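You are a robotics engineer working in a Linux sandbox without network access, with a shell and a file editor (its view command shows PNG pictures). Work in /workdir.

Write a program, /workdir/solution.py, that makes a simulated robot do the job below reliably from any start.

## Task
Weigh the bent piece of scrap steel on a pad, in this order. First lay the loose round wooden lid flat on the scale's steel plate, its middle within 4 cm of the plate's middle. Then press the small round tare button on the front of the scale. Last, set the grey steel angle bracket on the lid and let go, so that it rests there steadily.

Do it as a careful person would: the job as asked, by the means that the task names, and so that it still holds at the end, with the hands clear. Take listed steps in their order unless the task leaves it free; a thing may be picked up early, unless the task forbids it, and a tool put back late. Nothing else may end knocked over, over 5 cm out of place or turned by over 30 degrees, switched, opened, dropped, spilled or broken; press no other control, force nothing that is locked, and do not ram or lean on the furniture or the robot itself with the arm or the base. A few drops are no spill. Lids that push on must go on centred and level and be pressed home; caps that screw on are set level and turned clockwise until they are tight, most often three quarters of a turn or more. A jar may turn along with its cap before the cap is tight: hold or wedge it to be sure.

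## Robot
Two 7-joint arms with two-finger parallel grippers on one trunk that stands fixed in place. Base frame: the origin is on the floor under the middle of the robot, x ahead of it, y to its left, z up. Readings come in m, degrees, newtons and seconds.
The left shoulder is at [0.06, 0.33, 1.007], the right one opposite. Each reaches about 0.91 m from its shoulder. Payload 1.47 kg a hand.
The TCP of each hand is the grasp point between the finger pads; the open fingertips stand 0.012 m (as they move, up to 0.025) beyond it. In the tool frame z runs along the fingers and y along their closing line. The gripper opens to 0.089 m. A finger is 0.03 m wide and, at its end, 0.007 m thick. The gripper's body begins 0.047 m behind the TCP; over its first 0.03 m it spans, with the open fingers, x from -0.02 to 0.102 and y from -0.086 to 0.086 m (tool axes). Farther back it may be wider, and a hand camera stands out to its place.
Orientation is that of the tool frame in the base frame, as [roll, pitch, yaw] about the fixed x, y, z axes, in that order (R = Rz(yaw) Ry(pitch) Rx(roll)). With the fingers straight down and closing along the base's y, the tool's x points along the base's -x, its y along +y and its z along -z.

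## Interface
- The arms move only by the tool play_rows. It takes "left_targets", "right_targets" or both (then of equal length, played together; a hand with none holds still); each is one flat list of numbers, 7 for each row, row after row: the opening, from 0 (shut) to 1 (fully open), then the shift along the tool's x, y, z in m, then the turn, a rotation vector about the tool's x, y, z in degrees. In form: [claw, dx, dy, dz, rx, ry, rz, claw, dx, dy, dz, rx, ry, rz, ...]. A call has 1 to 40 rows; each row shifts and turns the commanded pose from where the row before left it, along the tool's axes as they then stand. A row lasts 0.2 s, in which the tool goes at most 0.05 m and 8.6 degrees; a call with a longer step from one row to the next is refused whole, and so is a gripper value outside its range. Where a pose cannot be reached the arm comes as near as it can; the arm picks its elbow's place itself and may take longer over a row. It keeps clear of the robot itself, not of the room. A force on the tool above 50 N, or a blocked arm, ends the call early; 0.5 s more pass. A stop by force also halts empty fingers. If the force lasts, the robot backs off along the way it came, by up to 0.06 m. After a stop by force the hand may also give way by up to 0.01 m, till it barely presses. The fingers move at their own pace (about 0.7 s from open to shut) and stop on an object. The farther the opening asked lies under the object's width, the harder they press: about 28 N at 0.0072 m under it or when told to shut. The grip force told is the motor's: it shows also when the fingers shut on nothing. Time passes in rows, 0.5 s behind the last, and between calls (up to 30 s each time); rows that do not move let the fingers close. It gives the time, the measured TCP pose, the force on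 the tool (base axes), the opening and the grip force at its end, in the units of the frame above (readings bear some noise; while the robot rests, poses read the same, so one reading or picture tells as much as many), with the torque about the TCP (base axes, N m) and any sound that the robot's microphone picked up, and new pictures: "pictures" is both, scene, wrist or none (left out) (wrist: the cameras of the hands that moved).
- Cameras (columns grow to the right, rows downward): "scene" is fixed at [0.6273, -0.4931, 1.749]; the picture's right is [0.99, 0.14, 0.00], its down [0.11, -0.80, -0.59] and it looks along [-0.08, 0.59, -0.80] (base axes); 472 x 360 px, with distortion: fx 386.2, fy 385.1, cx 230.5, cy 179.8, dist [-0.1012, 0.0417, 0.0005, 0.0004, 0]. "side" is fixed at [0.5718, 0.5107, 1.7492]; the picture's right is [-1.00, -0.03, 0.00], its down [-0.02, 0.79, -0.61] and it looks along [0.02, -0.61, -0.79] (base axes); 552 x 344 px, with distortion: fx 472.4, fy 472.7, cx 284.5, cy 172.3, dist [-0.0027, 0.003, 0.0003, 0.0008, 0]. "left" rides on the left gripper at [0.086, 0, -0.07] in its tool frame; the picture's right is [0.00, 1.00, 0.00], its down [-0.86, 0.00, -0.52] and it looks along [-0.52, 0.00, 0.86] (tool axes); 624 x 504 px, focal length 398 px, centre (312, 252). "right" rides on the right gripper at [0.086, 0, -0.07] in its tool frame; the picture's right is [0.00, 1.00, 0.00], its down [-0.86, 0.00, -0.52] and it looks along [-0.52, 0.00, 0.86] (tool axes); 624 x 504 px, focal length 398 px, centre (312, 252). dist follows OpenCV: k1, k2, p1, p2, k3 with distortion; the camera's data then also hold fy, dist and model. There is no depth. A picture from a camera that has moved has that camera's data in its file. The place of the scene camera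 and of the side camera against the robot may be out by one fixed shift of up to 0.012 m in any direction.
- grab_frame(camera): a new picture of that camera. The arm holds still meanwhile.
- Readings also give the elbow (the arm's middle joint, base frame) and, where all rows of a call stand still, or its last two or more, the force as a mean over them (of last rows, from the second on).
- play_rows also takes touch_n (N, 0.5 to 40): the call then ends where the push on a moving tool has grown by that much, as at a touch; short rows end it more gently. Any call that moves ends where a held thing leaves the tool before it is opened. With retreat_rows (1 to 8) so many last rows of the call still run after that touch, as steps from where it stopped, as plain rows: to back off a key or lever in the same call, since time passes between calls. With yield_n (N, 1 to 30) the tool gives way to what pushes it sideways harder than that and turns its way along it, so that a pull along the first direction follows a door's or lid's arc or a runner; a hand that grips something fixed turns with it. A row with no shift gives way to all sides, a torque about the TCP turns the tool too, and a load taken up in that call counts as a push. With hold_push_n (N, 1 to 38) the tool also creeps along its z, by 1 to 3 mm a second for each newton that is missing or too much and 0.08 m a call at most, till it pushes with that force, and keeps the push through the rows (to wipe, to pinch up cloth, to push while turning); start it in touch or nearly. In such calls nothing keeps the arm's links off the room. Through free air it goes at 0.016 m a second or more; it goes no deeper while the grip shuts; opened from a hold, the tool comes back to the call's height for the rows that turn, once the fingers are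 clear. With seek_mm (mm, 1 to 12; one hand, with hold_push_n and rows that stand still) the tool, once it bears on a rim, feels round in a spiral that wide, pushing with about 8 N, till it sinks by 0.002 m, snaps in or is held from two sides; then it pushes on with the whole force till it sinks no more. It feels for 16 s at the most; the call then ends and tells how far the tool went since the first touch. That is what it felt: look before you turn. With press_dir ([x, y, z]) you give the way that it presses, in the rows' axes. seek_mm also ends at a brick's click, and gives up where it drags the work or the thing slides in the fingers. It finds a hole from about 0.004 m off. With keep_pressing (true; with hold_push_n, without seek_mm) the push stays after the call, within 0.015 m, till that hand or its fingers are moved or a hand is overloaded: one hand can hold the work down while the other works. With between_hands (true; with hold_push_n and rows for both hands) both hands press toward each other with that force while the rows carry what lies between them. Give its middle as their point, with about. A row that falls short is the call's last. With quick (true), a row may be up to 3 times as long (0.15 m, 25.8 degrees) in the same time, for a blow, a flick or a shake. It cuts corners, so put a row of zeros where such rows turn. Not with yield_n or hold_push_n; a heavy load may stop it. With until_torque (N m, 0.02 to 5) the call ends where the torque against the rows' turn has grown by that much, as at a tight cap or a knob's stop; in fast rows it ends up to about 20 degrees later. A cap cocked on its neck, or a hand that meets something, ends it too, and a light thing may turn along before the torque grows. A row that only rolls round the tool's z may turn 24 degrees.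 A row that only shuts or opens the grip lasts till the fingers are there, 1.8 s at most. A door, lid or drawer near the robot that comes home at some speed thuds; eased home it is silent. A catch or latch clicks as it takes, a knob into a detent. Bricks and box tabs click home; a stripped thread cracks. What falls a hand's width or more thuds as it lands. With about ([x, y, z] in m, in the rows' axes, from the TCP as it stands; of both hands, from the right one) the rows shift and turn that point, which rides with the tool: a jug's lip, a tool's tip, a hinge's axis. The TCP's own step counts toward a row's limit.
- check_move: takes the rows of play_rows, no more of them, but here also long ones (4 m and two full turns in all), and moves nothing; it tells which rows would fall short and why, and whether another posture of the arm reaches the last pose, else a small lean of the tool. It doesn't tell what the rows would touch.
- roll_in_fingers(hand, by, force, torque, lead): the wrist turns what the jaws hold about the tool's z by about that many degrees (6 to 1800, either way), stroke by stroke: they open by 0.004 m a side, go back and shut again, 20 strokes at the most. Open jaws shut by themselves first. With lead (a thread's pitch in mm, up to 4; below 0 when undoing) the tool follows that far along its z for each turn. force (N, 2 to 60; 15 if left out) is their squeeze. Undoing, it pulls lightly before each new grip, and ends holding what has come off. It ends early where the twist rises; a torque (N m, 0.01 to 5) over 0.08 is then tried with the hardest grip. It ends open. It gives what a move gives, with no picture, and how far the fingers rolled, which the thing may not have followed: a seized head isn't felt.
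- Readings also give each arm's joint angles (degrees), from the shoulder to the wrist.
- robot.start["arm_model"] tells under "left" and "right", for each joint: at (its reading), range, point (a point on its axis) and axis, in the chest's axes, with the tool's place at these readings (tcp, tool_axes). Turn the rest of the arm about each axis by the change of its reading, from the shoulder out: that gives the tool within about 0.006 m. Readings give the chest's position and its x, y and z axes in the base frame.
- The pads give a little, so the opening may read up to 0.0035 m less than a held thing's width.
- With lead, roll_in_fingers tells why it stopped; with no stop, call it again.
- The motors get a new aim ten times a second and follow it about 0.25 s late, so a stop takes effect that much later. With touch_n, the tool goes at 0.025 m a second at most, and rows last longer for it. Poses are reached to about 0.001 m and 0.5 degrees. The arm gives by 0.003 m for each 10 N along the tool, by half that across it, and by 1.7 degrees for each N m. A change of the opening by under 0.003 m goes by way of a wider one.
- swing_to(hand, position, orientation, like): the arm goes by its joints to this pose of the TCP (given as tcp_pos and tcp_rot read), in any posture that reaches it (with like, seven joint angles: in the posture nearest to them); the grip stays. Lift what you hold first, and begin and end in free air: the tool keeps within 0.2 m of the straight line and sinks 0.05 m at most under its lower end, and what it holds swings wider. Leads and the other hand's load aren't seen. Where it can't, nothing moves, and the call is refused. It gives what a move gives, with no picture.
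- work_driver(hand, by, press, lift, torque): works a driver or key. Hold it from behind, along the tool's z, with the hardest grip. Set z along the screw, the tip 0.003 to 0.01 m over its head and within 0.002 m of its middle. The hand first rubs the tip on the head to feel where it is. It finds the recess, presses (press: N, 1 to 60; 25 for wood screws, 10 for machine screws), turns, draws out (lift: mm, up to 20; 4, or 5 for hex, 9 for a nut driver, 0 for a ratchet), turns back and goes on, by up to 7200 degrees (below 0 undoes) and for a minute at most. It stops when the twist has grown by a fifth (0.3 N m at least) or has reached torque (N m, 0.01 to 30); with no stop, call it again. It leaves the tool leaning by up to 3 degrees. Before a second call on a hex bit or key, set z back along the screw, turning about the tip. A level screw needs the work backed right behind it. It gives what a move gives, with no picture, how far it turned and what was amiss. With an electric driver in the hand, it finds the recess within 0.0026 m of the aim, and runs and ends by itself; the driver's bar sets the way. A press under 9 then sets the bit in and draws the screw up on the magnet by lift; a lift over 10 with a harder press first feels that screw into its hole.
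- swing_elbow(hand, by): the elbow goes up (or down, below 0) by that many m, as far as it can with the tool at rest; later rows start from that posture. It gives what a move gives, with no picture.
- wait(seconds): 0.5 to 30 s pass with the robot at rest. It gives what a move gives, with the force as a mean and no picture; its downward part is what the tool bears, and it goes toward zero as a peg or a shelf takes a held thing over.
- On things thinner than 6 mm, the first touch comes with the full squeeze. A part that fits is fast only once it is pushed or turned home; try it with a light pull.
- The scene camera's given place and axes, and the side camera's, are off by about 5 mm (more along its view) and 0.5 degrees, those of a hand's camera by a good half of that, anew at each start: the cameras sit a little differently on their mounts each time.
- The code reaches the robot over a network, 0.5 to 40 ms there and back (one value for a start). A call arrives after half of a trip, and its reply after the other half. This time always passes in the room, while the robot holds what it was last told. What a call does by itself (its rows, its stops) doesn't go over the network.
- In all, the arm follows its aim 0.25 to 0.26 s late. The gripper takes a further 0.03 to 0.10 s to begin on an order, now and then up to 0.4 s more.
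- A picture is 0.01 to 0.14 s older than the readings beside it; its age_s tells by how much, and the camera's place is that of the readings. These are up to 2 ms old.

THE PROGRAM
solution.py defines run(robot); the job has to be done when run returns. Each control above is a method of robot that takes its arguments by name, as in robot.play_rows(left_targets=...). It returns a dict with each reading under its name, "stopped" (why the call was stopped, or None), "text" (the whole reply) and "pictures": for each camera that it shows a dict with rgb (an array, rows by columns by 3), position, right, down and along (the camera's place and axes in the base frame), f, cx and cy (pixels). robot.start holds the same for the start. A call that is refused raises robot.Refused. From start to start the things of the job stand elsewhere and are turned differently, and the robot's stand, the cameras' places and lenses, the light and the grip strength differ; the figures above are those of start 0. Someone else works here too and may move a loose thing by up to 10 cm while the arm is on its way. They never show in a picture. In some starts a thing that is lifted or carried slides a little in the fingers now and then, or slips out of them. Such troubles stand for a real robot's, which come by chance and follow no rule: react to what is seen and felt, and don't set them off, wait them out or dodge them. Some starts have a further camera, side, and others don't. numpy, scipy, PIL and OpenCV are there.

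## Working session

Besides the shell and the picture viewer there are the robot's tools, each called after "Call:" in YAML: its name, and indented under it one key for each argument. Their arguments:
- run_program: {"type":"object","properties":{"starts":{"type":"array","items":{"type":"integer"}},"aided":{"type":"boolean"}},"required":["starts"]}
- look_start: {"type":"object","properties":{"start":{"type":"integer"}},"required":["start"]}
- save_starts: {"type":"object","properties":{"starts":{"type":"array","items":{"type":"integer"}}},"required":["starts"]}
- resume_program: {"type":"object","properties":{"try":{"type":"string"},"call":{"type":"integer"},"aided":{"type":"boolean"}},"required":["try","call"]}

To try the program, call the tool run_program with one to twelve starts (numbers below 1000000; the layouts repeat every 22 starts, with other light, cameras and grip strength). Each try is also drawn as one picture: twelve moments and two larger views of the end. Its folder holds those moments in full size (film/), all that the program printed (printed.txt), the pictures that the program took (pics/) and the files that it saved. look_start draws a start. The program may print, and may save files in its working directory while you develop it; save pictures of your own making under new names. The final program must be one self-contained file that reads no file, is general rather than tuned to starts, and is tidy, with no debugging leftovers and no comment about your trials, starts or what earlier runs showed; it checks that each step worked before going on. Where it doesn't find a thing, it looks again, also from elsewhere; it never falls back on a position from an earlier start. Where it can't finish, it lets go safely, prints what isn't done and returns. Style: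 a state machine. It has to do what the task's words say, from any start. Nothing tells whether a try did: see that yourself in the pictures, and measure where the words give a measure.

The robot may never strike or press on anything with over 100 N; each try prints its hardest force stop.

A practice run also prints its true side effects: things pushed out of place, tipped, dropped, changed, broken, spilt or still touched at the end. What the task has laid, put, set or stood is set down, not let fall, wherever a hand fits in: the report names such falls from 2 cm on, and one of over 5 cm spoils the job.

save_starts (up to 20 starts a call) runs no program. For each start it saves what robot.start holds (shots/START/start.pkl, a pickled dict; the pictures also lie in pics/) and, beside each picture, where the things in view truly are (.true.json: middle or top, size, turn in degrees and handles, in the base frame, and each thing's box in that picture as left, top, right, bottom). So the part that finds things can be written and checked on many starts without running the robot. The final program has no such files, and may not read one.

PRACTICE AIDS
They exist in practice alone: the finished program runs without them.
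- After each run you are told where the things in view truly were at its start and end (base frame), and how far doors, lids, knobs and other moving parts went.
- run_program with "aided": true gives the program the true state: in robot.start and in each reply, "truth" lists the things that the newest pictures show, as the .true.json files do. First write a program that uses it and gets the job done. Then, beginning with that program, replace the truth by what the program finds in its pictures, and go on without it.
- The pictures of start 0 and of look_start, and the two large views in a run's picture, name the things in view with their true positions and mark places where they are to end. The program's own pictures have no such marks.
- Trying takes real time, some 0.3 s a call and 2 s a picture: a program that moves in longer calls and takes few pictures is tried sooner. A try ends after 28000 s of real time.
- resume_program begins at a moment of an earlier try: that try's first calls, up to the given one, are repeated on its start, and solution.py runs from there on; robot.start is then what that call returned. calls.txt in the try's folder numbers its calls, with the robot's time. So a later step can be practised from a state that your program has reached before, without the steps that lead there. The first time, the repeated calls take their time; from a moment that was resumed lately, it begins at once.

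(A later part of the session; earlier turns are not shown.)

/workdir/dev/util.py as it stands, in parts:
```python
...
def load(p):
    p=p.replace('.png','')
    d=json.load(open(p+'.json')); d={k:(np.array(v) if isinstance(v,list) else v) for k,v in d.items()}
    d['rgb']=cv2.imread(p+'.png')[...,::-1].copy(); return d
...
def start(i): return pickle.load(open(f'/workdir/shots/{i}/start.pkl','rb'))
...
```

```bash
cd /workdir; cat dev/parts/30_arm.py
```

```text
# ------------------------------------------------------------------------------ arms and routes

def hand_balls(opening):
    """Balls (x, y, z, radius; tool frame) that cover the hand. The first eight are the fingers."""
    half, tip = opening / 2, tip_reach(opening)
    bulge = np.interp(opening, [0, 0.025, 0.045, FULL_OPENING], [0.053, 0.063, 0.071, 0.086])
    bulge_z = np.interp(opening, [0, 0.045, FULL_OPENING], [-0.042, -0.05, -0.068])
    balls = [(x, s * (half + 0.005), tip - back, 0.006)
             for x, s, back in product((-0.01, 0.01), (-1, 1), (0.006, 0.025))]
    for s in (-1, 1):
        balls += [(0, s * (half + 0.004), tip - 0.045, 0.014), (0, s * (bulge - 0.009), bulge_z, 0.01),
                  (0.012, s * 0.04, -0.057, 0.012), (-0.012, s * 0.04, -0.057, 0.012),
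                  (0, s * 0.022, -0.09, 0.032), (0, s * 0.012, -0.13, 0.039),
                  (-0.039, s * 0.012, -0.092, 0.018), (-0.039, s * 0.012, -0.107, 0.018)]
    balls += [(0, 0, -0.068, 0.025), (0, 0, -0.165, 0.05), (0, 0, -0.21, 0.04), (0, 0, -0.255, 0.045),
              (0.094, 0, -0.079, 0.023), (0.06, 0, -0.105, 0.014)]
    return np.array(balls)


class Arm:
    """One arm: its kinematics, on batches of postures, and its moves."""

    LINK_RADII = np.array([0.085, 0.075, 0.065, 0.065, 0.06, 0.055, 0.05, 0.05, 0.055, 0.045, 0.045])

    def __init__(self, robot, side, readings):
        self.robot, self.side, self.readings = robot, side, readings
        model = robot.start["arm_model"][side]
        chest = Frame(np.array(readings["chest position"]), np.array(readings["chest axes"]).T)
        self.model_at = np.radians(model["at"])
        self.low, self.high = np.radians(model["range"]).T
        self.model_points = chest.to_base(model["point"])
        self.model_joints = np.array([unit(chest.axes @ axis) for axis in model["axis"]])
        self.model_tcp = chest.to_base(model["tcp"])
        self.model_axes = Rotation.from_matrix(chest.axes @ np.array(model["tool_axes"]).T).as_matrix()
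        self.shoulder = self.model_points[1]
        self.aim = self.pose
        self.grip = self.opening if self.read("grasp_force") < 3 else 0.0

    def read(self, name):
        return np.array(self.readings[f"{self.side}_{name}"], float)

    @property
    def pose(self):
        return Frame(self.read("tcp_pos"),
                     Rotation.from_euler("xyz", self.read("tcp_rot"), degrees=True).as_matrix())

    @property
    def posture(self):
        return np.radians(self.read("joint angles"))

    @property
    def opening(self):
        return float(self.read("opening"))

    def forward(self, postures):
        """TCP, tool axes, joint points and joint axes of each posture."""
        rotation = np.tile(np.eye(3), (len(postures), 1, 1))
        shift = np.zeros((len(postures), 3))
        points, joints = [], []
        for point, joint, angle in zip(self.model_points, self.model_joints, (postures - self.model_at).T):
            points.append(rotation @ point + shift)
            joints.append(rotation @ joint)
            cross, angle = np.cross(np.eye(3), joint), angle[:, None, None]
            rotation = rotation @ (np.eye(3) + np.sin(angle) * cross + (1 - np.cos(angle)) * (cross @ cross))
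            shift = points[-1] - rotation @ point
        return (rotation @ self.model_tcp + shift, rotation @ self.model_axes,
                np.stack(points, 1), np.stack(joints, 1))

    def inverse(self, postures, origins, axes, rounds):
        """Least-motion steps toward the poses, as the robot takes them; also the error left."""
        for left in range(rounds, -1, -1):
            tcp, tool, points, joints = self.forward(postures)
            twist = Rotation.from_matrix(axes @ tool.transpose(0, 2, 1)).as_rotvec()
            error = np.hstack([origins - tcp, 0.25 * twist])
            if left:
                jt = np.concatenate([np.cross(joints, tcp[:, None] - points), 0.25 * joints], 2)
                step = (jt @ np.linalg.solve(jt.transpose(0, 2, 1) @ jt + 1e-4 * np.eye(6), error[..., None]))[..., 0]
                step /= np.maximum(1, 2 * np.abs(step).max(1, keepdims=True))
                postures = np.clip(postures + step, self.low, self.high)
        return postures, np.linalg.norm(error, axis=1)

    def outline(self, postures, opening):
        """Centres of the balls round the links, then the centres and radii of those round the hand."""
        tcp, tool, points, joints = self.forward(postures)
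        shoulder, elbow, wrist = points[:, 1], points[:, 3], points[:, 5]
        forearm = joints[:, 4] * np.sum((elbow - wrist) * joints[:, 4], 1, keepdims=True)
        links = [shoulder, (shoulder + elbow) / 2] + [elbow + side * joints[:, 3] for side in (-0.05, 0.05)]
        links += [wrist + share * forearm for share in (0.85, 0.65, 0.45, 0.25, 0.0)]
        links += [wrist + side * joints[:, 5] for side in (-0.05, 0.05)]
        balls = hand_balls(opening)
        return np.stack(links, 1), tcp[:, None] + balls[:, :3] @ tool.transpose(0, 2, 1), balls[:, 3]

    def rows_to(self, start, goal, step, spin):
        """Rows along a straight line, with a gentle start and stop where there are several."""
        shift = goal.origin - start.origin
        twist = Rotation.from_matrix(start.axes.T @ goal.axes).as_rotvec()
        count = int(np.ceil(max(np.linalg.norm(shift) / step, np.degrees(np.linalg.norm(twist)) / spin, 1e-6)))
        shares = np.array([1.0] if count == 1 else [0.35, 0.65] + [1.0] * (count - 2) + [0.65, 0.35])
        shares /= shares.sum()
        rows = []
        for share, done in zip(shares, np.cumsum(shares) - shares):
            axes = start.axes @ Rotation.from_rotvec(twist * done).as_matrix()
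            rows.append([self.grip / FULL_OPENING, *(axes.T @ shift * share), *np.degrees(twist * share)])
        return rows

    def play(self, rows, **options):
        """Plays rows in as few calls as possible; gives the reason of a stop, or None."""
        for first in range(0, len(rows), 40):
            values = np.array(rows[first:first + 40], float)
            values[:, 0] = values[:, 0].clip(0, 1)
            self.readings.update(self.robot.play_rows(**{f"{self.side}_targets": values.ravel().tolist()}, **options))
            if self.readings["stopped"]:
                self.aim = self.pose
                return self.readings["stopped"]
        return None

    def move(self, *goals, step=0.03, spin=6.0):
        """Goes through poses in free air."""
        rows = []
        for start, goal in zip((self.aim, *goals), goals):
            rows += self.rows_to(start, goal, step, spin)
        self.aim = goals[-1]
        stop = self.play(rows)
        if stop:
            raise Setback(f"the {self.side} arm was stopped: {stop}")
        if np.linalg.norm(self.pose.origin - self.aim.origin) > 0.006 or angle_between(self.pose.axes, self.aim.axes) > 3:
            self.aim = self.pose
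            raise Setback(f"the {self.side} arm fell short of its aim")

    def shift(self, offset, step=0.02):
        self.move(Frame(self.aim.origin + offset, self.aim.axes), step=step)

    def feel(self, offset, force, step=0.003):
        """Shifts slowly until the push grows by that force; tells whether it did."""
        goal = Frame(self.aim.origin + offset, self.aim.axes)
        rows = self.rows_to(self.aim, goal, step, 6.0)
        self.aim = goal
        return self.play(rows, touch_n=force) is not None

    def set_grip(self, opening, rows=1):
        """Opens or shuts the fingers, evenly over so many rows, and lets them arrive."""
        openings = [*np.linspace(self.grip, opening, rows + 1)[1:], opening, opening]
        self.grip = opening
        self.play([[width / FULL_OPENING, 0, 0, 0, 0, 0, 0] for width in openings])

    def can_follow(self, goals):
        """Asks the robot whether it can go through these poses from where it is."""
        rows = []
        for start, goal in zip((self.aim, *goals), goals):
            rows += self.rows_to(start, goal, 4.0, 360.0)
        values = np.array(rows, float)
        values[:, 0] = values[:, 0].clip(0, 1)
        answer = self.robot.check_move(**{f"{self.side}_targets": values.ravel().tolist()})
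        return "every row is in reach" in answer["text"]

    def swing(self, posture, goal=None):
        """Goes by the joints to a posture, in stretches that keep the tool near a straight line."""
        start = self.posture
        for count in range(1, 9):
            tcp = self.forward(np.linspace(start, posture, 2 * count + 1))[0]
            bow = tcp[1::2] - (tcp[:-1:2] + tcp[2::2]) / 2
            if np.linalg.norm(bow, axis=1).max() < 0.09 and bow[:, 2].min() > -0.03:
                break
        stops = np.linspace(start, posture, count + 1)[1:]
        poses = [Frame(*pose) for pose in zip(*self.forward(stops)[:2])]
        for like, pose in zip(stops, poses[:-1] + [goal or poses[-1]]):
            angles = Rotation.from_matrix(pose.axes).as_euler("xyz", degrees=True)
            self.readings.update(self.robot.swing_to(hand=self.side, position=pose.origin.tolist(),
                                                     orientation=angles.tolist(), like=np.degrees(like).tolist()))
            self.aim = pose
            if self.readings["stopped"]:
                self.aim = self.pose
                raise Setback(f"the {self.side} arm was stopped: {self.readings['stopped']}")

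    @cached_property
    def parked(self):
        """The posture in which the arm is high up, to its side and out of the other's way."""
        outward = np.sign(self.shoulder[1])
        origin = self.shoulder + [0.2, 0.2 * outward, 0.32]
        seed = np.radians([[-45.0, -20, 0, 65, 0, 115, 0]])
        return self.inverse(seed, origin, tool_axes(45 * outward, 0), 40)[0][0]

    @cached_property
    def parked_balls(self):
        links, hand, _ = self.outline(self.parked[None], FULL_OPENING)
        return [*zip(links[0, :9], self.LINK_RADII), (hand[0, -6], 0.11), (hand[0, -4], 0.06)]


@dataclass
class Route:
    """Poses that one hand goes through; the first is in free air and is reached by a swing."""
    arm: Arm
    poses: list
    opening: float
    cost: float = 0.0
    notes: dict = field(default_factory=dict)


class Planner:
    """Finds the route and the posture that keep best clear of the room, the robot and the joints' ends."""

    SEEDS = np.radians(list(product((-110, -40, 40, 110), (-45, 35), (-70, 0, 70), [110], (-90, 90), [30], (-90, 90))))
    POLE, POLE_RADIUS = np.array([-0.09, 0.0]), 0.025
    HEAD, HEAD_RADIUS = np.array([-0.08, 0.0, 1.54]), 0.12
    STAND_FRONT, STAND_TOP = 0.16, 0.74

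    def __init__(self, arms, room):
        self.arms, self.room = arms, room

    def room_to_spare(self, arm, postures, opening):
        """For each posture the least gap to anything, less the margin wanted there.

        Gaps round the hand count several times over, as its outline is known more closely.
        """
        links, hand, hand_radii = arm.outline(postures, opening)
        balls = np.concatenate([links[:, 1:], hand[:, 8:]], 1)
        radii = np.concatenate([arm.LINK_RADII[1:], hand_radii[8:]])
        far, far_radii = balls[:, 4:], radii[4:]
        gaps = [np.linalg.norm(balls[..., :2] - self.POLE, axis=2) - self.POLE_RADIUS - radii - 0.015,
                np.linalg.norm(balls - self.HEAD, axis=2) - self.HEAD_RADIUS - radii,
                solid_distance(balls[..., 0] - self.STAND_FRONT, balls[..., 2] - self.STAND_TOP) - radii - 0.015,
                np.linalg.norm(hand[:, 8:] - links[:, 1:2], axis=2) - hand_radii[8:] - arm.LINK_RADII[1] - 0.005]
        for each in self.arms:
            column = np.linalg.norm(far[..., :2] - each.shoulder[:2], axis=2) - 0.065
            gaps.append(solid_distance(column, far[..., 2] - each.shoulder[2] - 0.05) - far_radii - 0.02)
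            if each is not arm:
                gaps += [np.linalg.norm(balls - centre, axis=2) - radii - radius - 0.015
                         for centre, radius in each.parked_balls]
        if self.room.edge is not None:
            gaps += [self.room.gap(links[:, 2:], wary=True) - arm.LINK_RADII[2:] - 0.01,
                     3 * (self.room.gap(hand[:, 8:]) - hand_radii[8:] - 0.004),
                     4 * (self.room.clutter_gap(hand[:, :8]) - hand_radii[:8] - 0.002)]
        return np.concatenate(gaps, 1).min(1)

    def swing_path(self, arm, goal):
        """Postures to swing through to the goal, with the fingers well above the work; or None."""
        start = arm.posture
        ends = np.array([start, goal])
        lowest = arm.forward(ends)[0][:, 2].min()
        if self.room.edge is not None:
            lowest = min(lowest, self.room.top + 0.2)
        wanted = min(0.01, self.room_to_spare(arm, ends, FULL_OPENING).min() - 0.002)
        random = np.random.default_rng(0)
        for spread in (0.0, 0.25, 0.5, 0.9):
            stops = (start + goal) / 2 + spread * random.normal(size=(200 if spread else 1, 7))
            stops = np.clip(stops, arm.low + 0.1, arm.high - 0.1)
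            postures = np.concatenate([np.linspace(start, stops, 20), np.linspace(stops, goal, 20)]).reshape(-1, 7)
            tcp = arm.forward(postures)[0]
            free = (self.room_to_spare(arm, postures, FULL_OPENING) > wanted) & (tcp[:, 2] > lowest - 0.02)
            if self.room.scale is not None:
                free &= self.room.scale_gap(tcp) > 0.07
            free = free.reshape(40, -1).all(0)
            if free.any():
                length = np.linalg.norm(np.diff(tcp.reshape(40, -1, 3), axis=0), axis=2).sum(0)
                return [stops[free][length[free].argmin()], goal] if spread else [goal]
        return None

    def follow(self, arm, routes, from_here):
        """Plays the routes on the model from many postures; gives (cost, route, first posture)."""
        seeds = arm.posture[None] if from_here else np.vstack([arm.posture, self.SEEDS])
        which = np.repeat(np.arange(len(routes)), len(seeds))
        origins = np.array([[pose.origin for pose in route.poses] for route in routes])
        axes = np.array([[pose.axes for pose in route.poses] for route in routes])
        opening = max(route.opening for route in routes)
        first, error = arm.inverse(np.tile(seeds, (len(routes), 1)), origins[which, 0], axes[which, 0], 16)
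        keep = np.unique(np.column_stack([which, np.round(first / 0.5), error < 1e-3]), axis=0, return_index=True)[1]
        keep = keep[error[keep] < 1e-3]
        which, first = which[keep], first[keep]
        postures, worst = first, np.zeros(len(which))
        for leg in range(origins.shape[1] - 1):
            shift = origins[:, leg + 1] - origins[:, leg]
            twist = Rotation.from_matrix(axes[:, leg].transpose(0, 2, 1) @ axes[:, leg + 1]).as_rotvec()
            length = np.linalg.norm(shift, axis=1) + 0.25 * np.linalg.norm(twist, axis=1)
            count = int(length.max() / 0.03) + 1
            for share in np.linspace(0, 1, count + 1)[1:]:
                if not len(which):
                    return []
                moved, error = arm.inverse(postures, origins[which, leg] + share * shift[which],
                                           axes[which, leg] @ Rotation.from_rotvec(share * twist[which]).as_matrix(), 3)
                haste = np.abs(moved - postures).max(1) / (length[which] / count + 0.002)
                slack = np.degrees(np.minimum(moved - arm.low, arm.high - moved).min(1))
                spare = self.room_to_spare(arm, moved, opening)
                strain = (np.clip(1 - spare / 0.04, 0, None) ** 2 * 3 + np.clip(1 - slack / 20, 0, None) ** 2 * 2
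                          + np.clip(haste / 10 - 0.6, 0, None) ** 2)
                keep = (error < 1e-3) & (spare > 0) & (slack > 3) & (haste < 25)
                which, first, postures = which[keep], first[keep], moved[keep]
                worst = np.maximum(worst, strain)[keep]
        travel = np.abs(first - arm.posture) @ [0.15, 0.15, 0.12, 0.1, 0.08, 0.08, 0.05]
        return [(routes[index].cost + cost, routes[index], posture)
                for index, cost, posture in zip(which, worst + travel, first)]

    def rank(self, routes, from_here=False):
        ranked = []
        for arm in self.arms:
            own = [route for route in routes if route.arm is arm]
            if own:
                ranked += self.follow(arm, own, from_here)
        return sorted(ranked, key=lambda entry: entry[0])
```

```bash
cd /workdir; cat dev/e4.py; cat dev/util.py; cat dev/t_plan.py; cat dev/mont.py; cat dev/summ.py
```

```text
def tr(job,name):
    for t in job.readings.get('truth',[]):
        if t['name']==name and t.get('size',[0.1])[0]>0.055: return t
def run(robot):
    import time
    class J: pass
    job=J(); job.readings=rd=dict(robot.start)
    arms=[Arm(robot,h,rd) for h in('left','right')]
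    room=Room(); pl=Planner(arms,room)
    pan=tr(job,'sample scale pan'); hd=pan['yaw']+90
    lid=np.array(tr(job,'lid')['centre'])
    room.edge=level_frame(at_height(lid-0.13*direction(hd),0.9),hd); room.scale=level_frame(pan['top'],hd)
    def show(a,tag,pic=False):
        if pic:
            rd.update(robot.grab_frame(camera=a.side))
            rd.update(robot.grab_frame(camera='scene'))
        t=tr(job,'lid'); b=tr(job,'steel angle bracket')
        print(tag,a.side,'t',rd['t'],'err',((a.pose.origin-a.aim.origin)*1000).round(1),round(angle_between(a.pose.axes,a.aim.axes),1),'p',a.pose.origin,'F',a.read('wrist_force'),'o',a.opening,a.read('grasp_force'),rd['stopped'],'LID',t and (t['centre'],t['tilt'],t['yaw'],(a.pose.to_local(t['centre'])*1000).round()),'BR',b and (b['centre'],b['tilt'],b['yaw'],(a.pose.to_local(b['centre'])*1000).round()), [k for k in rd['text'].split('\n') if not k.startswith(('left','right','chest','t:','taken'))])
    def enter(routes):
        rk=pl.rank(routes)
        for c,r,q in rk[:8]:
            print('try',round(c,2),r.arm.side,r.notes,np.degrees(q).round())
            for o in arms:
                if o is not r.arm and np.abs(o.posture-o.parked).max()>0.1: o.swing(o.parked)
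            try: r.arm.swing(q,r.poses[0])
            except robot.Refused as e: print('refused',e); continue
            show(r.arm,'entered')
            if r.arm.can_follow(r.poses[1:]): return r
            print('cannot follow')
    for a in arms: a.swing(a.parked); show(a,'parked')
    def push_routes(a,b,z,tilts,roll):
        d=unit(flat(b-a)); out=[]
        for arm,tilt in product(arms,tilts):
            ax=tool_axes(heading_of(d),tilt,roll); o=0.056
            lead=tip_reach(o)*np.sin(np.radians(tilt))+0.015*np.cos(np.radians(tilt))+np.sqrt(0.05**2-(o/2)**2)
            H=lambda p,back,up: Frame(at_height(p-d*(lead+back),z+0.004+tip_drop(ax,o)+up),ax)
            out.append(Route(arm,[H(a,0.012,0.2),H(a,0.012,0.035),H(a,0.012,0),H(b,0,0),H(b,0.012,0),H(b,0.02,0.2)],o,0,dict(tilt=tilt)))
        return out
    def push(r):
        a=r.arm; a.grip=r.opening; a.move(r.poses[1]); show(a,'above',True)
        print(a.feel(r.poses[2].origin-a.aim.origin,4)); show(a,'down')
        a.move(r.poses[3],step=0.008); show(a,'pushed',True)
        a.move(*r.poses[4:]); show(a,'up')
    push(enter(push_routes(lid,room.edge.to_base([0.022,0,0]),0.9,[0],0)))
    routes=[]
    for arm,spot,slant,roll,side in product(arms,[0],(-45,-30,-15,0,15,30,45),(-90,90),(0.03,)):
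        L=level_frame(room.edge.to_base([0.022,spot,0]),room.edge.heading)
        axes=tool_axes(slant,90,roll)
        out=0.022+0.003+0.015*abs(np.sin(np.radians(slant)))
        tip=np.array([-out,0.012*np.sin(np.radians(slant)),0.0135]); tcp=tip-0.025*axes[:,2]
        def hand(f,off=(0,0,0)): return Frame(f.to_base(tcp)+L.axes@off,f.axes@axes)
        lay=Frame(room.scale.to_base([-0.12+0.027,side,0.0465*np.sin(np.radians(10))]),room.scale.axes@turn([0,1,0],10))
        poses=[hand(L,(-0.04,0,0.22)),hand(L,(-0.04,0,0)),hand(L),hand(L,(0,0,0.03)),hand(L,(0.03,0,0.13)),hand(lay,(-0.06,0,0.05)),hand(lay,(0,0,0.015)),hand(lay),hand(lay,(-0.05,0,0.01)),hand(lay,(-0.08,0,0.18))]
        routes.append(Route(arm,poses,0.05,(slant/45)**2+abs(spot)*10,dict(spot=spot,slant=slant,roll=roll,side=side)))
    r=enter(routes); a=r.arm; P=r.poses
    a.grip=0.05; a.move(P[1]); show(a,'standoff',True)
    print(a.feel(P[2].origin-a.aim.origin+room.edge.axes[:,0]*0.008,3)); show(a,'touch edge',True); print('vs plan',a.pose.origin-P[2].origin)
    a.shift(-0.003*room.edge.axes[:,0]); show(a,'back')
    a.set_grip(0.0,3); show(a,'shut',True)
    a.move(P[3],step=0.01); show(a,'lifted',True)
    a.move(*P[4:7]); show(a,'over',True)
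    print(a.feel(-UP*0.025,2.5)); show(a,'touch',True); print('vs plan',a.pose.origin-P[7].origin)
    a.grip=0.024; a.set_grip(0.06,6); show(a,'open',True)
    a.move(P[8],step=0.01); show(a,'out',True); a.move(P[9])
    lid=np.array(tr(job,'lid')['centre'])
    push(enter(push_routes(lid,room.scale.origin,1.005,[35,45,55],0)))
    routes=[]
    n=room.scale.axes@PANEL_NORMAL; b=room.scale.to_base(BUTTON)
    for arm in arms:
        ax=tool_axes(hd,PANEL_SLOPE,0); H=lambda k: Frame(b+n*(k+tip_reach(0)),ax)
        routes.append(Route(arm,[H(0.2),H(0.06),H(0.008),H(0.2)],0))
    r=enter(routes); a=r.arm; a.grip=0; a.move(r.poses[1]); show(a,'near',True); a.move(r.poses[2])
    for k in range(7):
        print(a.feel(-n*0.002,8)); show(a,'press'); print((a.pose.origin-b)@n-tip_reach(0), tr(job,'sample scale tare button') , [t.get('now') for t in rd['truth'] if 'tare' in t['name']])
        if rd['stopped']: print(rd['text']); break
    a.move(r.poses[1]); show(a,'done',True)

    a.move(r.poses[3]); show(a,'up',True)
    b=tr(job,'steel angle bracket'); lid=np.array(tr(job,'lid')['centre'])
    B=level_frame(at_height(b['centre'],0.9),b['yaw']); routes=[]
    for arm,s,tilt,dh in product(arms,(-90,90),(30,40,50),(-20,0,20)):
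        ax=tool_axes(s,tilt,0); g=np.array([0.029,0,0.008+tip_drop(ax,0)])-flat(ax[:,2])*0.012
        H=lambda F,up,back=0: Frame(F.to_base(g-ax[:,2]*back)+UP*up,F.axes@ax)
        L=level_frame(at_height(lid,1.03),heading_of(lid-arm.shoulder)+dh-s); L.origin=L.to_base([-0.005,0,0])
        routes.append(Route(arm,[H(B,0.2),H(B,0.06),H(B,0),H(B,0.18),H(L,0.05),H(L,0.012),H(L,0),H(L,0.06),H(L,0.16,0.04)],0.04,0,dict(s=s,tilt=tilt,dh=dh)))
    r=enter(routes); a=r.arm; P=r.poses; a.grip=0.04; show(a,'entry',True); a.move(P[1]); show(a,'above',True)
    print(a.feel(P[2].origin-a.aim.origin,3)); show(a,'down',True); a.set_grip(0,4); show(a,'shut',True)
    a.move(P[3],step=0.02); show(a,'lifted',True); a.move(*P[4:6]); show(a,'over',True)
    print(a.feel(-UP*0.02,2.5)); show(a,'touch',True); a.set_grip(0.03,3); show(a,'open',True); a.move(*P[7:]); show(a,'end',True)
import json,cv2,numpy as np,pickle,glob
np.set_printoptions(precision=4, suppress=True, linewidth=160)
def load(p):
    p=p.replace('.png','')
    d=json.load(open(p+'.json')); d={k:(np.array(v) if isinstance(v,list) else v) for k,v in d.items()}
    d['rgb']=cv2.imread(p+'.png')[...,::-1].copy(); return d
def proj(c,P):
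    P=np.asarray(P,float)-c['position']; x=P@c['right']; y=P@c['down']; z=P@c['along']; x=x/z; y=y/z
    if 'dist' in c:
        k1,k2,p1,p2,k3=c['dist']; r=x*x+y*y; g=1+k1*r+k2*r*r+k3*r**3
        x,y=x*g+2*p1*x*y+p2*(r+2*x*x), y*g+p1*(r+2*y*y)+2*p2*x*y
    return np.stack([c['f']*x+c['cx'],c.get('fy',c['f'])*y+c['cy']],-1)
def ray(c,u,v):
    x,y=(u-c['cx'])/c['f'],(v-c['cy'])/c.get('fy',c['f'])
    if 'dist' in c:
        x,y=cv2.undistortPoints(np.array([[[u,v]]],float),np.array([[c['f'],0,c['cx']],[0,c['fy'],c['cy']],[0,0,1]]),c['dist'])[0,0]
    return c['along']+x*c['right']+y*c['down']
def hit(c,u,v,z):
    d=ray(c,u,v); return c['position']+d*(z-c['position'][2])/d[2]
def ortho(c,z,x0,x1,y0,y1,res=0.001,grid=0.05):
    X,Y=np.meshgrid(np.arange(x1,x0,-res),np.arange(y1,y0,-res),indexing='ij')
    uv=proj(c,np.stack([X,Y,np.full_like(X,z)],-1)).astype(np.float32)
    im=cv2.remap(c['rgb'],uv[...,0],uv[...,1],cv2.INTER_CUBIC)
    if grid:
        for x in np.arange(np.ceil(x0/grid)*grid,x1,grid):
            r=int(round((x1-x)/res)); im[r:r+1,::3]=(255,0,0); cv2.putText(im,'%.2f'%x,(0,r),0,0.4,(255,255,0),1)
        for y in np.arange(np.ceil(y0/grid)*grid,y1,grid):
            k=int(round((y1-y)/res)); im[::3,k:k+1]=(255,0,0); cv2.putText(im,'%.2f'%y,(k,12),0,0.4,(255,255,0),1)
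    return im
def truth(i):
    th={}
    for f in glob.glob(f'/workdir/shots/{i}/pics/*.true.json'):
        for t in json.load(open(f))['things']: th.setdefault(t['name'],t)
    return th
def start(i): return pickle.load(open(f'/workdir/shots/{i}/start.pkl','rb'))
def save(p,im): cv2.imwrite(p,np.ascontiguousarray(im[...,::-1]))
from util import *
import time
for f in ['10_head','20_room','30_arm']: exec(open(f'parts/{f}.py').read())
class FR: pass
def setup(i):
    s=start(i); th=truth(i); r=FR(); r.start=s; rd=dict(s)
    arms=[Arm(r,h,rd) for h in('left','right')]
    room=Room(); hd=th['sample scale pan']['yaw']+90
    lid=np.array(th['lid']['centre'])
    room.edge=level_frame(at_height(lid-0.13*direction(hd),0.9),hd); room.scale=level_frame(th['sample scale pan']['top'],hd)
    for a in arms:
        q=a.parked; rd[a.side+'_joint angles']=np.degrees(q)
    return arms,room,th
def pinch_routes(arms,room,spots):
    routes=[]
    for arm,spot,slant,roll,side in product(arms,spots,(-60,-50,-40,-25,-10,0,10,25,40,50,60),(-90,90),(0.03,)):
        lid=level_frame(room.edge.to_base([0.022,spot,0]),room.edge.heading)
        axes=tool_axes(slant,90,roll)
        out=0.022+0.003+0.015*abs(np.sin(np.radians(slant)))
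        tip=np.array([-out,0.012*np.sin(np.radians(slant)),0.0125]); tcp=tip-0.025*axes[:,2]
        def hand(f,off=(0,0,0)): return Frame(f.to_base(tcp)+lid.axes@off,f.axes@axes)
        lay=Frame(room.scale.to_base([-0.12+0.027,side,0.0465*np.sin(np.radians(10))]),room.scale.axes@turn([0,1,0],10))
        poses=[hand(lid,(-0.04,0,0.22)),hand(lid,(-0.04,0,0)),hand(lid),hand(lid,(0,0,0.03)),hand(lid,(0.03,0,0.13)),hand(lay,(-0.06,0,0.05)),hand(lay),hand(lay,(-0.05,0,0.01)),hand(lay,(-0.08,0,0.18))]
        routes.append(Route(arm,poses,0.05,(slant/45)**2,dict(spot=spot,slant=slant,roll=roll,side=side)))
    return routes
if __name__=='__main__':
  for i in [0,1,2,3,4,7,9,12]:
    arms,room,th=setup(i); t=time.time()
    if i==0: print([(np.degrees(a.posture).round(),a.forward(a.posture[None])[0]) for a in arms])
    pl=Planner(arms,room); rk=pl.rank(pinch_routes(arms,room,[0]))
    print(i,len(rk),'%.1fs'%(time.time()-t)); seen=set()
    for c,r,q in rk:
        k=(r.arm.side,r.notes['slant'],r.notes['roll'])
        if k in seen or len(seen)>3: continue
        seen.add(k); print('   %.2f'%c,r.arm.side,r.notes,np.degrees(q).round())
import sys,cv2,numpy as np,os
out=sys.argv[1]; cols=int(sys.argv[2]); W=int(sys.argv[3]); fs=sys.argv[4:]
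ims=[]
for f in fs:
    im=cv2.imread(f); H=int(W*504/624); s=min(W/im.shape[1],H/im.shape[0]); im=cv2.resize(im,None,fx=s,fy=s,interpolation=cv2.INTER_CUBIC if s>1 else cv2.INTER_AREA)
    c=np.zeros((H,W,3),np.uint8); c[:im.shape[0],:im.shape[1]]=im[:H,:W]
    lab=f.replace('runs/','').replace('/pics/',' ').replace('.png','')
    cv2.putText(c,lab[-34:],(4,16),0,0.5,(0,0,255),2); ims.append(c)
while len(ims)%cols: ims.append(np.zeros_like(ims[0]))
cv2.imwrite(out,np.vstack([np.hstack(ims[k:k+cols]) for k in range(0,len(ims),cols)]))
import pickle,json,glob,sys,os
for i in sorted(int(x) for x in os.listdir('shots')):
    s=pickle.load(open(f'shots/{i}/start.pkl','rb'))
    th={}
    for f in glob.glob(f'shots/{i}/pics/*.true.json'):
        for t in json.load(open(f))['things']: th[t['name']]=t
    g=lambda n,k: th[n][k] if n in th else None
    print(i,len(s['pictures']),'lid',g('lid','centre'),'pan',g('sample scale pan','top'),g('sample scale pan','yaw'),'br',g('steel angle bracket','centre'),g('steel angle bracket','yaw'),g('steel angle bracket','size'), s['pictures']['scene']['position'].round(2), s['pictures']['scene']['rgb'].shape)
```

```bash
cd /workdir; python3 dev/summ.py; ls runs/007_start0 runs/007_start0/pics | head -80; cat shots/0/pics/000_scene.true.json | head -150
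```

```text
0 4 lid [0.51, -0.15, 0.913] pan [0.83, 0.07, 1.005] -90.0 br [0.502, 0.115, 0.922] 34.0 [0.06, 0.04, 0.045] [ 0.63 -0.49  1.75] (360, 472, 3)
1 4 lid [0.46, -0.25, 0.913] pan [0.78, -0.03, 1.005] -90.0 br [0.486, 0.056, 0.922] -126.0 [0.06, 0.04, 0.045] [ 0.79 -0.76  1.5 ] (360, 472, 3)
2 4 lid [0.46, -0.15, 0.913] pan [0.78, 0.07, 1.005] -90.0 br [0.362, -0.044, 0.922] -103.0 [0.06, 0.04, 0.045] [0.8  1.02 1.68] (360, 472, 3)
3 4 lid [0.537, 0.255, 0.913] pan [0.608, 0.636, 1.005] -45.0 br [0.265, 0.392, 0.922] 164.0 [0.06, 0.04, 0.045] [ 0.72 -0.14  1.74] (360, 472, 3)
4 4 lid [0.51, -0.2, 0.913] pan [0.83, 0.02, 1.005] -90.0 br [0.507, 0.172, 0.922] -81.0 [0.06, 0.04, 0.045] [0.84 0.62 1.59] (360, 472, 3)
5 4 lid [0.51, -0.2, 0.913] pan [0.83, 0.02, 1.005] -90.0 br [0.523, 0.115, 0.922] -5.0 [0.06, 0.04, 0.045] [ 0.8  -0.7   1.53] (360, 472, 3)
6 4 lid [0.46, -0.25, 0.913] pan [0.78, -0.03, 1.005] -90.0 br [0.494, 0.007, 0.922] 43.0 [0.06, 0.04, 0.045] [0.8  0.3  1.76] (360, 472, 3)
7 4 lid [0.31, -0.1, 0.913] pan [0.63, 0.12, 1.005] -90.0 br [0.255, 0.166, 0.922] -162.0 [0.06, 0.04, 0.045] [ 0.46 -0.6   1.6 ] (360, 472, 3)
8 4 lid [0.51, -0.15, 0.913] pan [0.83, 0.07, 1.005] -90.0 br [0.465, 0.198, 0.922] 168.0 [0.06, 0.04, 0.045] [0.77 0.71 2.07] (360, 472, 3)
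9 4 lid [0.56, -0.15, 0.913] pan [0.88, 0.07, 1.005] -90.0 br [0.624, 0.094, 0.922] 98.0 [0.06, 0.04, 0.045] [0.76 0.5  1.75] (360, 472, 3)
10 4 lid [0.51, -0.15, 0.913] pan [0.83, 0.07, 1.005] -90.0 br [0.553, 0.155, 0.922] -16.0 [0.06, 0.04, 0.045] [0.79 0.64 1.59] (360, 472, 3)
11 4 lid [0.46, -0.25, 0.913] pan [0.78, -0.03, 1.005] -90.0 br [0.359, 0.077, 0.922] -163.0 [0.06, 0.04, 0.045] [ 0.76 -0.55  1.82] (360, 472, 3)
12 4 lid [0.502, 0.219, 0.913] pan [0.573, 0.601, 1.005] -45.0 br [0.27, 0.443, 0.922] 54.0 [0.06, 0.04, 0.045] [ 1.06 -0.69  1.9 ] (360, 472, 3)
13 4 lid [0.46, -0.15, 0.913] pan [0.78, 0.07, 1.005] -90.0 br [0.38, 0.103, 0.922] -141.0 [0.06, 0.04, 0.045] [0.66 0.55 1.73] (360, 472, 3)
14 4 lid [0.51, -0.2, 0.913] pan [0.83, 0.02, 1.005] -90.0 br [0.576, 0.093, 0.922] -17.0 [0.06, 0.04, 0.045] [ 0.75 -0.65  1.65] (360, 472, 3)
15 4 lid [0.46, -0.15, 0.913] pan [0.78, 0.07, 1.005] -90.0 br [0.39, 0.103, 0.922] -170.0 [0.06, 0.04, 0.045] [ 0.74 -0.49  1.74] (360, 472, 3)
16 4 lid [0.51, -0.2, 0.913] pan [0.83, 0.02, 1.005] -90.0 br [0.543, 0.165, 0.922] -153.0 [0.06, 0.04, 0.045] [ 0.8  -0.48  1.76] (360, 472, 3)
17 4 lid [0.46, -0.25, 0.913] pan [0.78, -0.03, 1.005] -90.0 br [0.414, 0.09, 0.922] -13.0 [0.06, 0.04, 0.045] [0.85 0.47 1.68] (360, 472, 3)
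18 4 lid [0.46, -0.25, 0.913] pan [0.78, -0.03, 1.005] -90.0 br [0.478, 0.105, 0.922] -52.0 [0.06, 0.04, 0.045] [ 0.67 -0.94  1.89] (360, 472, 3)
19 4 lid [0.46, -0.15, 0.913] pan [0.78, 0.07, 1.005] -90.0 br [0.492, 0.131, 0.922] 99.0 [0.06, 0.04, 0.045] [0.63 0.56 1.71] (360, 472, 3)
20 4 lid [0.51, -0.15, 0.913] pan [0.83, 0.07, 1.005] -90.0 br [0.557, 0.215, 0.922] 86.0 [0.06, 0.04, 0.045] [ 0.75 -0.52  1.72] (360, 472, 3)
21 4 lid [0.51, -0.2, 0.913] pan [0.83, 0.02, 1.005] -90.0 br [0.444, 0.053, 0.922] -41.0 [0.06, 0.04, 0.045] [0.76 0.55 1.66] (360, 472, 3)
22 4 lid [0.51, -0.15, 0.913] pan [0.83, 0.07, 1.005] -90.0 br [0.502, 0.115, 0.922] 34.0 [0.06, 0.04, 0.045] [0.84 0.47 1.74] (360, 472, 3)
23 4 lid [0.46, -0.25, 0.913] pan [0.78, -0.03, 1.005] -90.0 br [0.486, 0.056, 0.922] -126.0 [0.06, 0.04, 0.045] [ 0.75 -0.68  1.63] (360, 472, 3)
24 4 lid [0.46, -0.15, 0.913] pan [0.78, 0.07, 1.005] -90.0 br [0.362, -0.044, 0.922] -103.0 [0.06, 0.04, 0.045] [ 0.44 -0.72  1.55] (360, 472, 3)
25 4 lid [0.537, 0.255, 0.913] pan [0.608, 0.636, 1.005] -45.0 br [0.265, 0.392, 0.922] 164.0 [0.06, 0.04, 0.045] [-0.07  0.89  1.59] (360, 472, 3)
26 4 lid [0.51, -0.2, 0.913] pan [0.83, 0.02, 1.005] -90.0 br [0.507, 0.172, 0.922] -81.0 [0.06, 0.04, 0.045] [ 0.5  -0.55  1.75] (360, 472, 3)
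27 4 lid [0.51, -0.2, 0.913] pan [0.83, 0.02, 1.005] -90.0 br [0.523, 0.115, 0.922] -5.0 [0.06, 0.04, 0.045] [0.83 0.61 2.03] (360, 472, 3)
28 4 lid [0.46, -0.25, 0.913] pan [0.78, -0.03, 1.005] -90.0 br [0.494, 0.007, 0.922] 43.0 [0.06, 0.04, 0.045] [ 0.85 -0.54  1.7 ] (360, 472, 3)
29 4 lid [0.31, -0.1, 0.913] pan [0.63, 0.12, 1.005] -90.0 br [0.255, 0.166, 0.922] -162.0 [0.06, 0.04, 0.045] [0.53 0.67 1.64] (360, 472, 3)
30 4 lid [0.51, -0.15, 0.913] pan [0.83, 0.07, 1.005] -90.0 br [0.465, 0.198, 0.922] 168.0 [0.06, 0.04, 0.045] [0.55 0.75 1.54] (360, 472, 3)
31 4 lid [0.56, -0.15, 0.913] pan [0.88, 0.07, 1.005] -90.0 br [0.624, 0.094, 0.922] 98.0 [0.06, 0.04, 0.045] [0.61 0.55 1.75] (360, 472, 3)
32 4 lid [0.51, -0.15, 0.913] pan [0.83, 0.07, 1.005] -90.0 br [0.553, 0.155, 0.922] -16.0 [0.06, 0.04, 0.045] [ 0.76 -0.68  1.51] (360, 472, 3)
33 4 lid [0.46, -0.25, 0.913] pan [0.78, -0.03, 1.005] -90.0 br [0.359, 0.077, 0.922] -163.0 [0.06, 0.04, 0.045] [ 0.52 -0.85  1.56] (360, 472, 3)
34 4 lid [0.502, 0.219, 0.913] pan [0.573, 0.601, 1.005] -45.0 br [0.27, 0.443, 0.922] 54.0 [0.06, 0.04, 0.045] [ 1.17 -0.28  1.59] (360, 472, 3)
35 4 lid [0.46, -0.15, 0.913] pan [0.78, 0.07, 1.005] -90.0 br [0.38, 0.103, 0.922] -141.0 [0.06, 0.04, 0.045] [0.85 0.46 1.73] (360, 472, 3)
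36 4 lid [0.51, -0.2, 0.913] pan [0.83, 0.02, 1.005] -90.0 br [0.576, 0.093, 0.922] -17.0 [0.06, 0.04, 0.045] [0.57 0.52 1.69] (360, 472, 3)
37 4 lid [0.46, -0.15, 0.913] pan [0.78, 0.07, 1.005] -90.0 br [0.39, 0.103, 0.922] -170.0 [0.06, 0.04, 0.045] [0.78 0.58 1.66] (360, 472, 3)
38 4 lid [0.51, -0.2, 0.913] pan [0.83, 0.02, 1.005] -90.0 br [0.543, 0.165, 0.922] -153.0 [0.06, 0.04, 0.045] [0.84 0.47 1.72] (360, 472, 3)
39 4 lid [0.46, -0.25, 0.913] pan [0.78, -0.03, 1.005] -90.0 br [0.414, 0.09, 0.922] -13.0 [0.06, 0.04, 0.045] [ 0.64 -0.68  1.72] (360, 472, 3)
runs/007_start0:
calls.txt
film
film.png
pics
printed.txt
solution.py

runs/007_start0/pics:
000_left.json
000_left.png
000_right.json
000_right.png
000_scene.json
000_scene.png
000_side.json
000_side.png
009_right.json
009_right.png
010_scene.json
010_scene.png
014_right.json
014_right.png
015_scene.json
015_scene.png
026_left.json
026_left.png
027_scene.json
027_scene.png
029_left.json
029_left.png
030_scene.json
030_scene.png
033_left.json
033_left.png
034_scene.json
034_scene.png
036_left.json
036_left.png
037_scene.json
037_scene.png
040_left.json
040_left.png
041_scene.json
041_scene.png
043_left.json
043_left.png
044_scene.json
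044_scene.png
046_left.json
046_left.png
047_scene.json
047_scene.png
049_left.json
049_left.png
050_scene.json
050_scene.png
056_left.json
056_left.png
057_scene.json
057_scene.png
061_left.json
061_left.png
062_scene.json
062_scene.png
068_left.json
068_left.png
069_scene.json
069_scene.png
080_left.json
080_left.png
081_scene.json
081_scene.png
083_left.json
083_left.png
084_scene.json
084_scene.png
087_left.json
087_left.png
088_scene.json
{"time_s": 0.0, "things": [{"name": "lid", "centre": [0.51, -0.15, 0.913], "size": [0.1, 0.1, 0.025], "yaw": 90.0, "tilt": 0, "foot_top_z": [0.9, 0.925], "box": [181, 243, 225, 286]}, {"name": "sample scale pan", "top": [0.83, 0.07, 1.005], "size": [0.296, 0.22], "yaw": -90.0}, {"name": "sample scale tare button", "centre": [0.666, 0.01, 0.964], "handles": [[0.666, 0.01, 0.966]], "moves": "slides", "axis": [0.51, 0.0, -0.86], "now": -0.0, "shut_open": [0.0, 0.002], "box": [275, 200, 281, 207]}, {"name": "steel angle bracket", "centre": [0.502, 0.115, 0.922], "size": [0.06, 0.04, 0.045], "yaw": 34.0, "tilt": 0, "foot_top_z": [0.9, 0.945], "box": [205, 159, 231, 187]}, {"name": "sponge", "centre": [0.49, 0.0, 0.916], "corners": [[0.453, 0.039, 0.903], [0.468, -0.049, 0.917], [0.527, -0.039, 0.903], [0.512, 0.049, 0.903]], "top_z": 0.932, "box": [192, 190, 219, 229]}]}
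```

View /workdir/runs/007_start0/film.png

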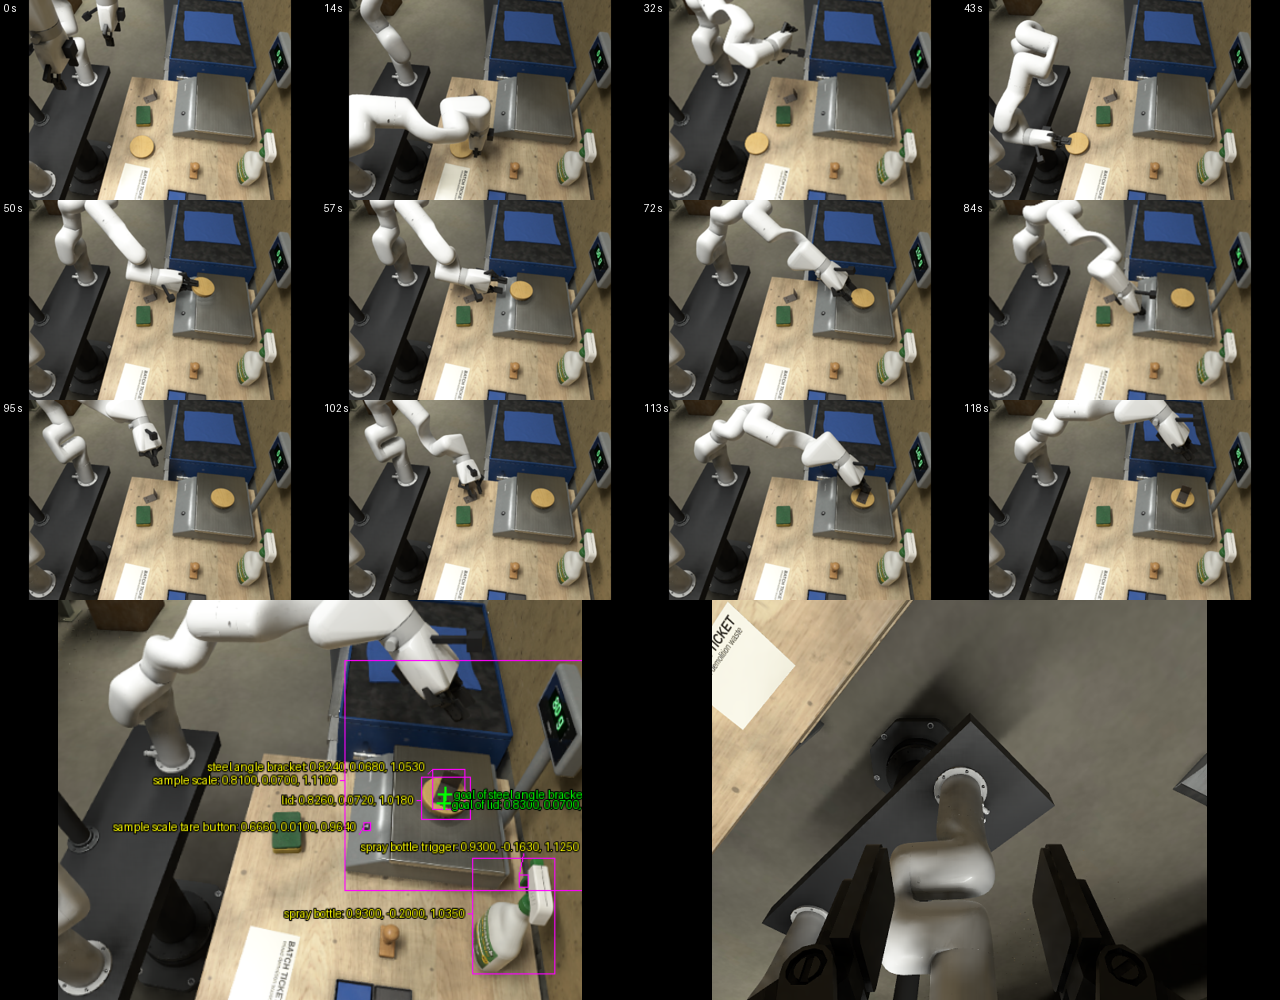

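```bash
cd /workdir; python3 dev/mont.py dev/m.png 4 480 shots/{0,3,7,9,24,33}/pics/000_{left,right}.png; python3 - <<'E'
import pickle
for i in (0,1,2,3,7,9,22,24,33):
    s=pickle.load(open(f'/workdir/shots/{i}/start.pkl','rb'))
    print(i,s['left_tcp_pos'],s['left_tcp_rot'],s['right_tcp_pos'],s['right_tcp_rot'],s['chest position'],list(s['pictures']), s['pictures']['left']['f'], s['pictures']['left'].keys())
E
```

```text
0 [0.3522, 0.1713, 1.2211] [180.0, 0.0, 180.0] [0.2983, -0.1163, 1.2929] [-180.0, 0.0, -180.0] [-0.0, 0.0, 1.0071] ['scene', 'right', 'left', 'side'] 397.6 dict_keys(['position', 'right', 'down', 'along', 'f', 'cx', 'cy', 'age_s', 'rgb'])
1 [0.3804, 0.0923, 1.1933] [180.0, 0.0, -180.0] [0.3311, -0.2087, 1.2707] [179.9, 0.2, -179.9] [-0.0001, -0.0001, 1.007] ['scene', 'right', 'left', 'side'] 397.6 dict_keys(['position', 'right', 'down', 'along', 'f', 'cx', 'cy', 'age_s', 'rgb'])
2 [0.3105, 0.0794, 1.2681] [-180.0, 0.0, -180.0] [0.3539, -0.1676, 1.2435] [-180.0, 0.0, -180.0] [0.0, -0.0, 1.007] ['scene', 'right', 'left', 'side'] 397.6 dict_keys(['position', 'right', 'down', 'along', 'f', 'cx', 'cy', 'age_s', 'rgb'])
3 [0.3399, 0.4813, 1.231] [180.0, 0.0, -180.0] [0.3197, 0.0225, 1.1652] [-180.0, 0.0, 180.0] [-0.0, -0.0, 1.0071] ['scene', 'right', 'left', 'side'] 397.6 dict_keys(['position', 'right', 'down', 'along', 'f', 'cx', 'cy', 'age_s', 'rgb'])
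7 [0.2908, 0.1343, 1.2882] [-180.0, 0.0, -180.0] [0.3026, -0.1059, 1.2607] [-180.0, 0.0, -180.0] [-0.0001, 0.0, 1.007] ['scene', 'right', 'left', 'side'] 397.6 dict_keys(['position', 'right', 'down', 'along', 'f', 'cx', 'cy', 'age_s', 'rgb'])
9 [0.3511, 0.1733, 1.2398] [-180.0, 0.0, -180.0] [0.3613, -0.1514, 1.2411] [180.0, 0.0, -180.0] [-0.0001, -0.0001, 1.0069] ['scene', 'right', 'left', 'side'] 397.6 dict_keys(['position', 'right', 'down', 'along', 'f', 'cx', 'cy', 'age_s', 'rgb'])
22 [0.3535, 0.1687, 1.2515] [-180.0, 0.0, 180.0] [0.37, -0.1288, 1.2007] [180.0, 0.0, -180.0] [-0.0001, -0.0, 1.0071] ['scene', 'right', 'left', 'side'] 397.6 dict_keys(['position', 'right', 'down', 'along', 'f', 'cx', 'cy', 'age_s', 'rgb'])
24 [0.3095, 0.0832, 1.2859] [180.0, 0.0, -179.9] [0.3253, -0.2177, 1.2584] [180.0, 0.0, -180.0] [0.0001, -0.0001, 1.0071] ['scene', 'right', 'left', 'side'] 397.6 dict_keys(['position', 'right', 'down', 'along', 'f', 'cx', 'cy', 'age_s', 'rgb'])
33 [0.3141, 0.0635, 1.2413] [180.0, 0.0, 180.0] [0.3423, -0.1896, 1.224] [180.0, 0.0, 180.0] [0.0002, -0.0, 1.0069] ['scene', 'right', 'left', 'side'] 397.6 dict_keys(['position', 'right', 'down', 'along', 'f', 'cx', 'cy', 'age_s', 'rgb'])
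```

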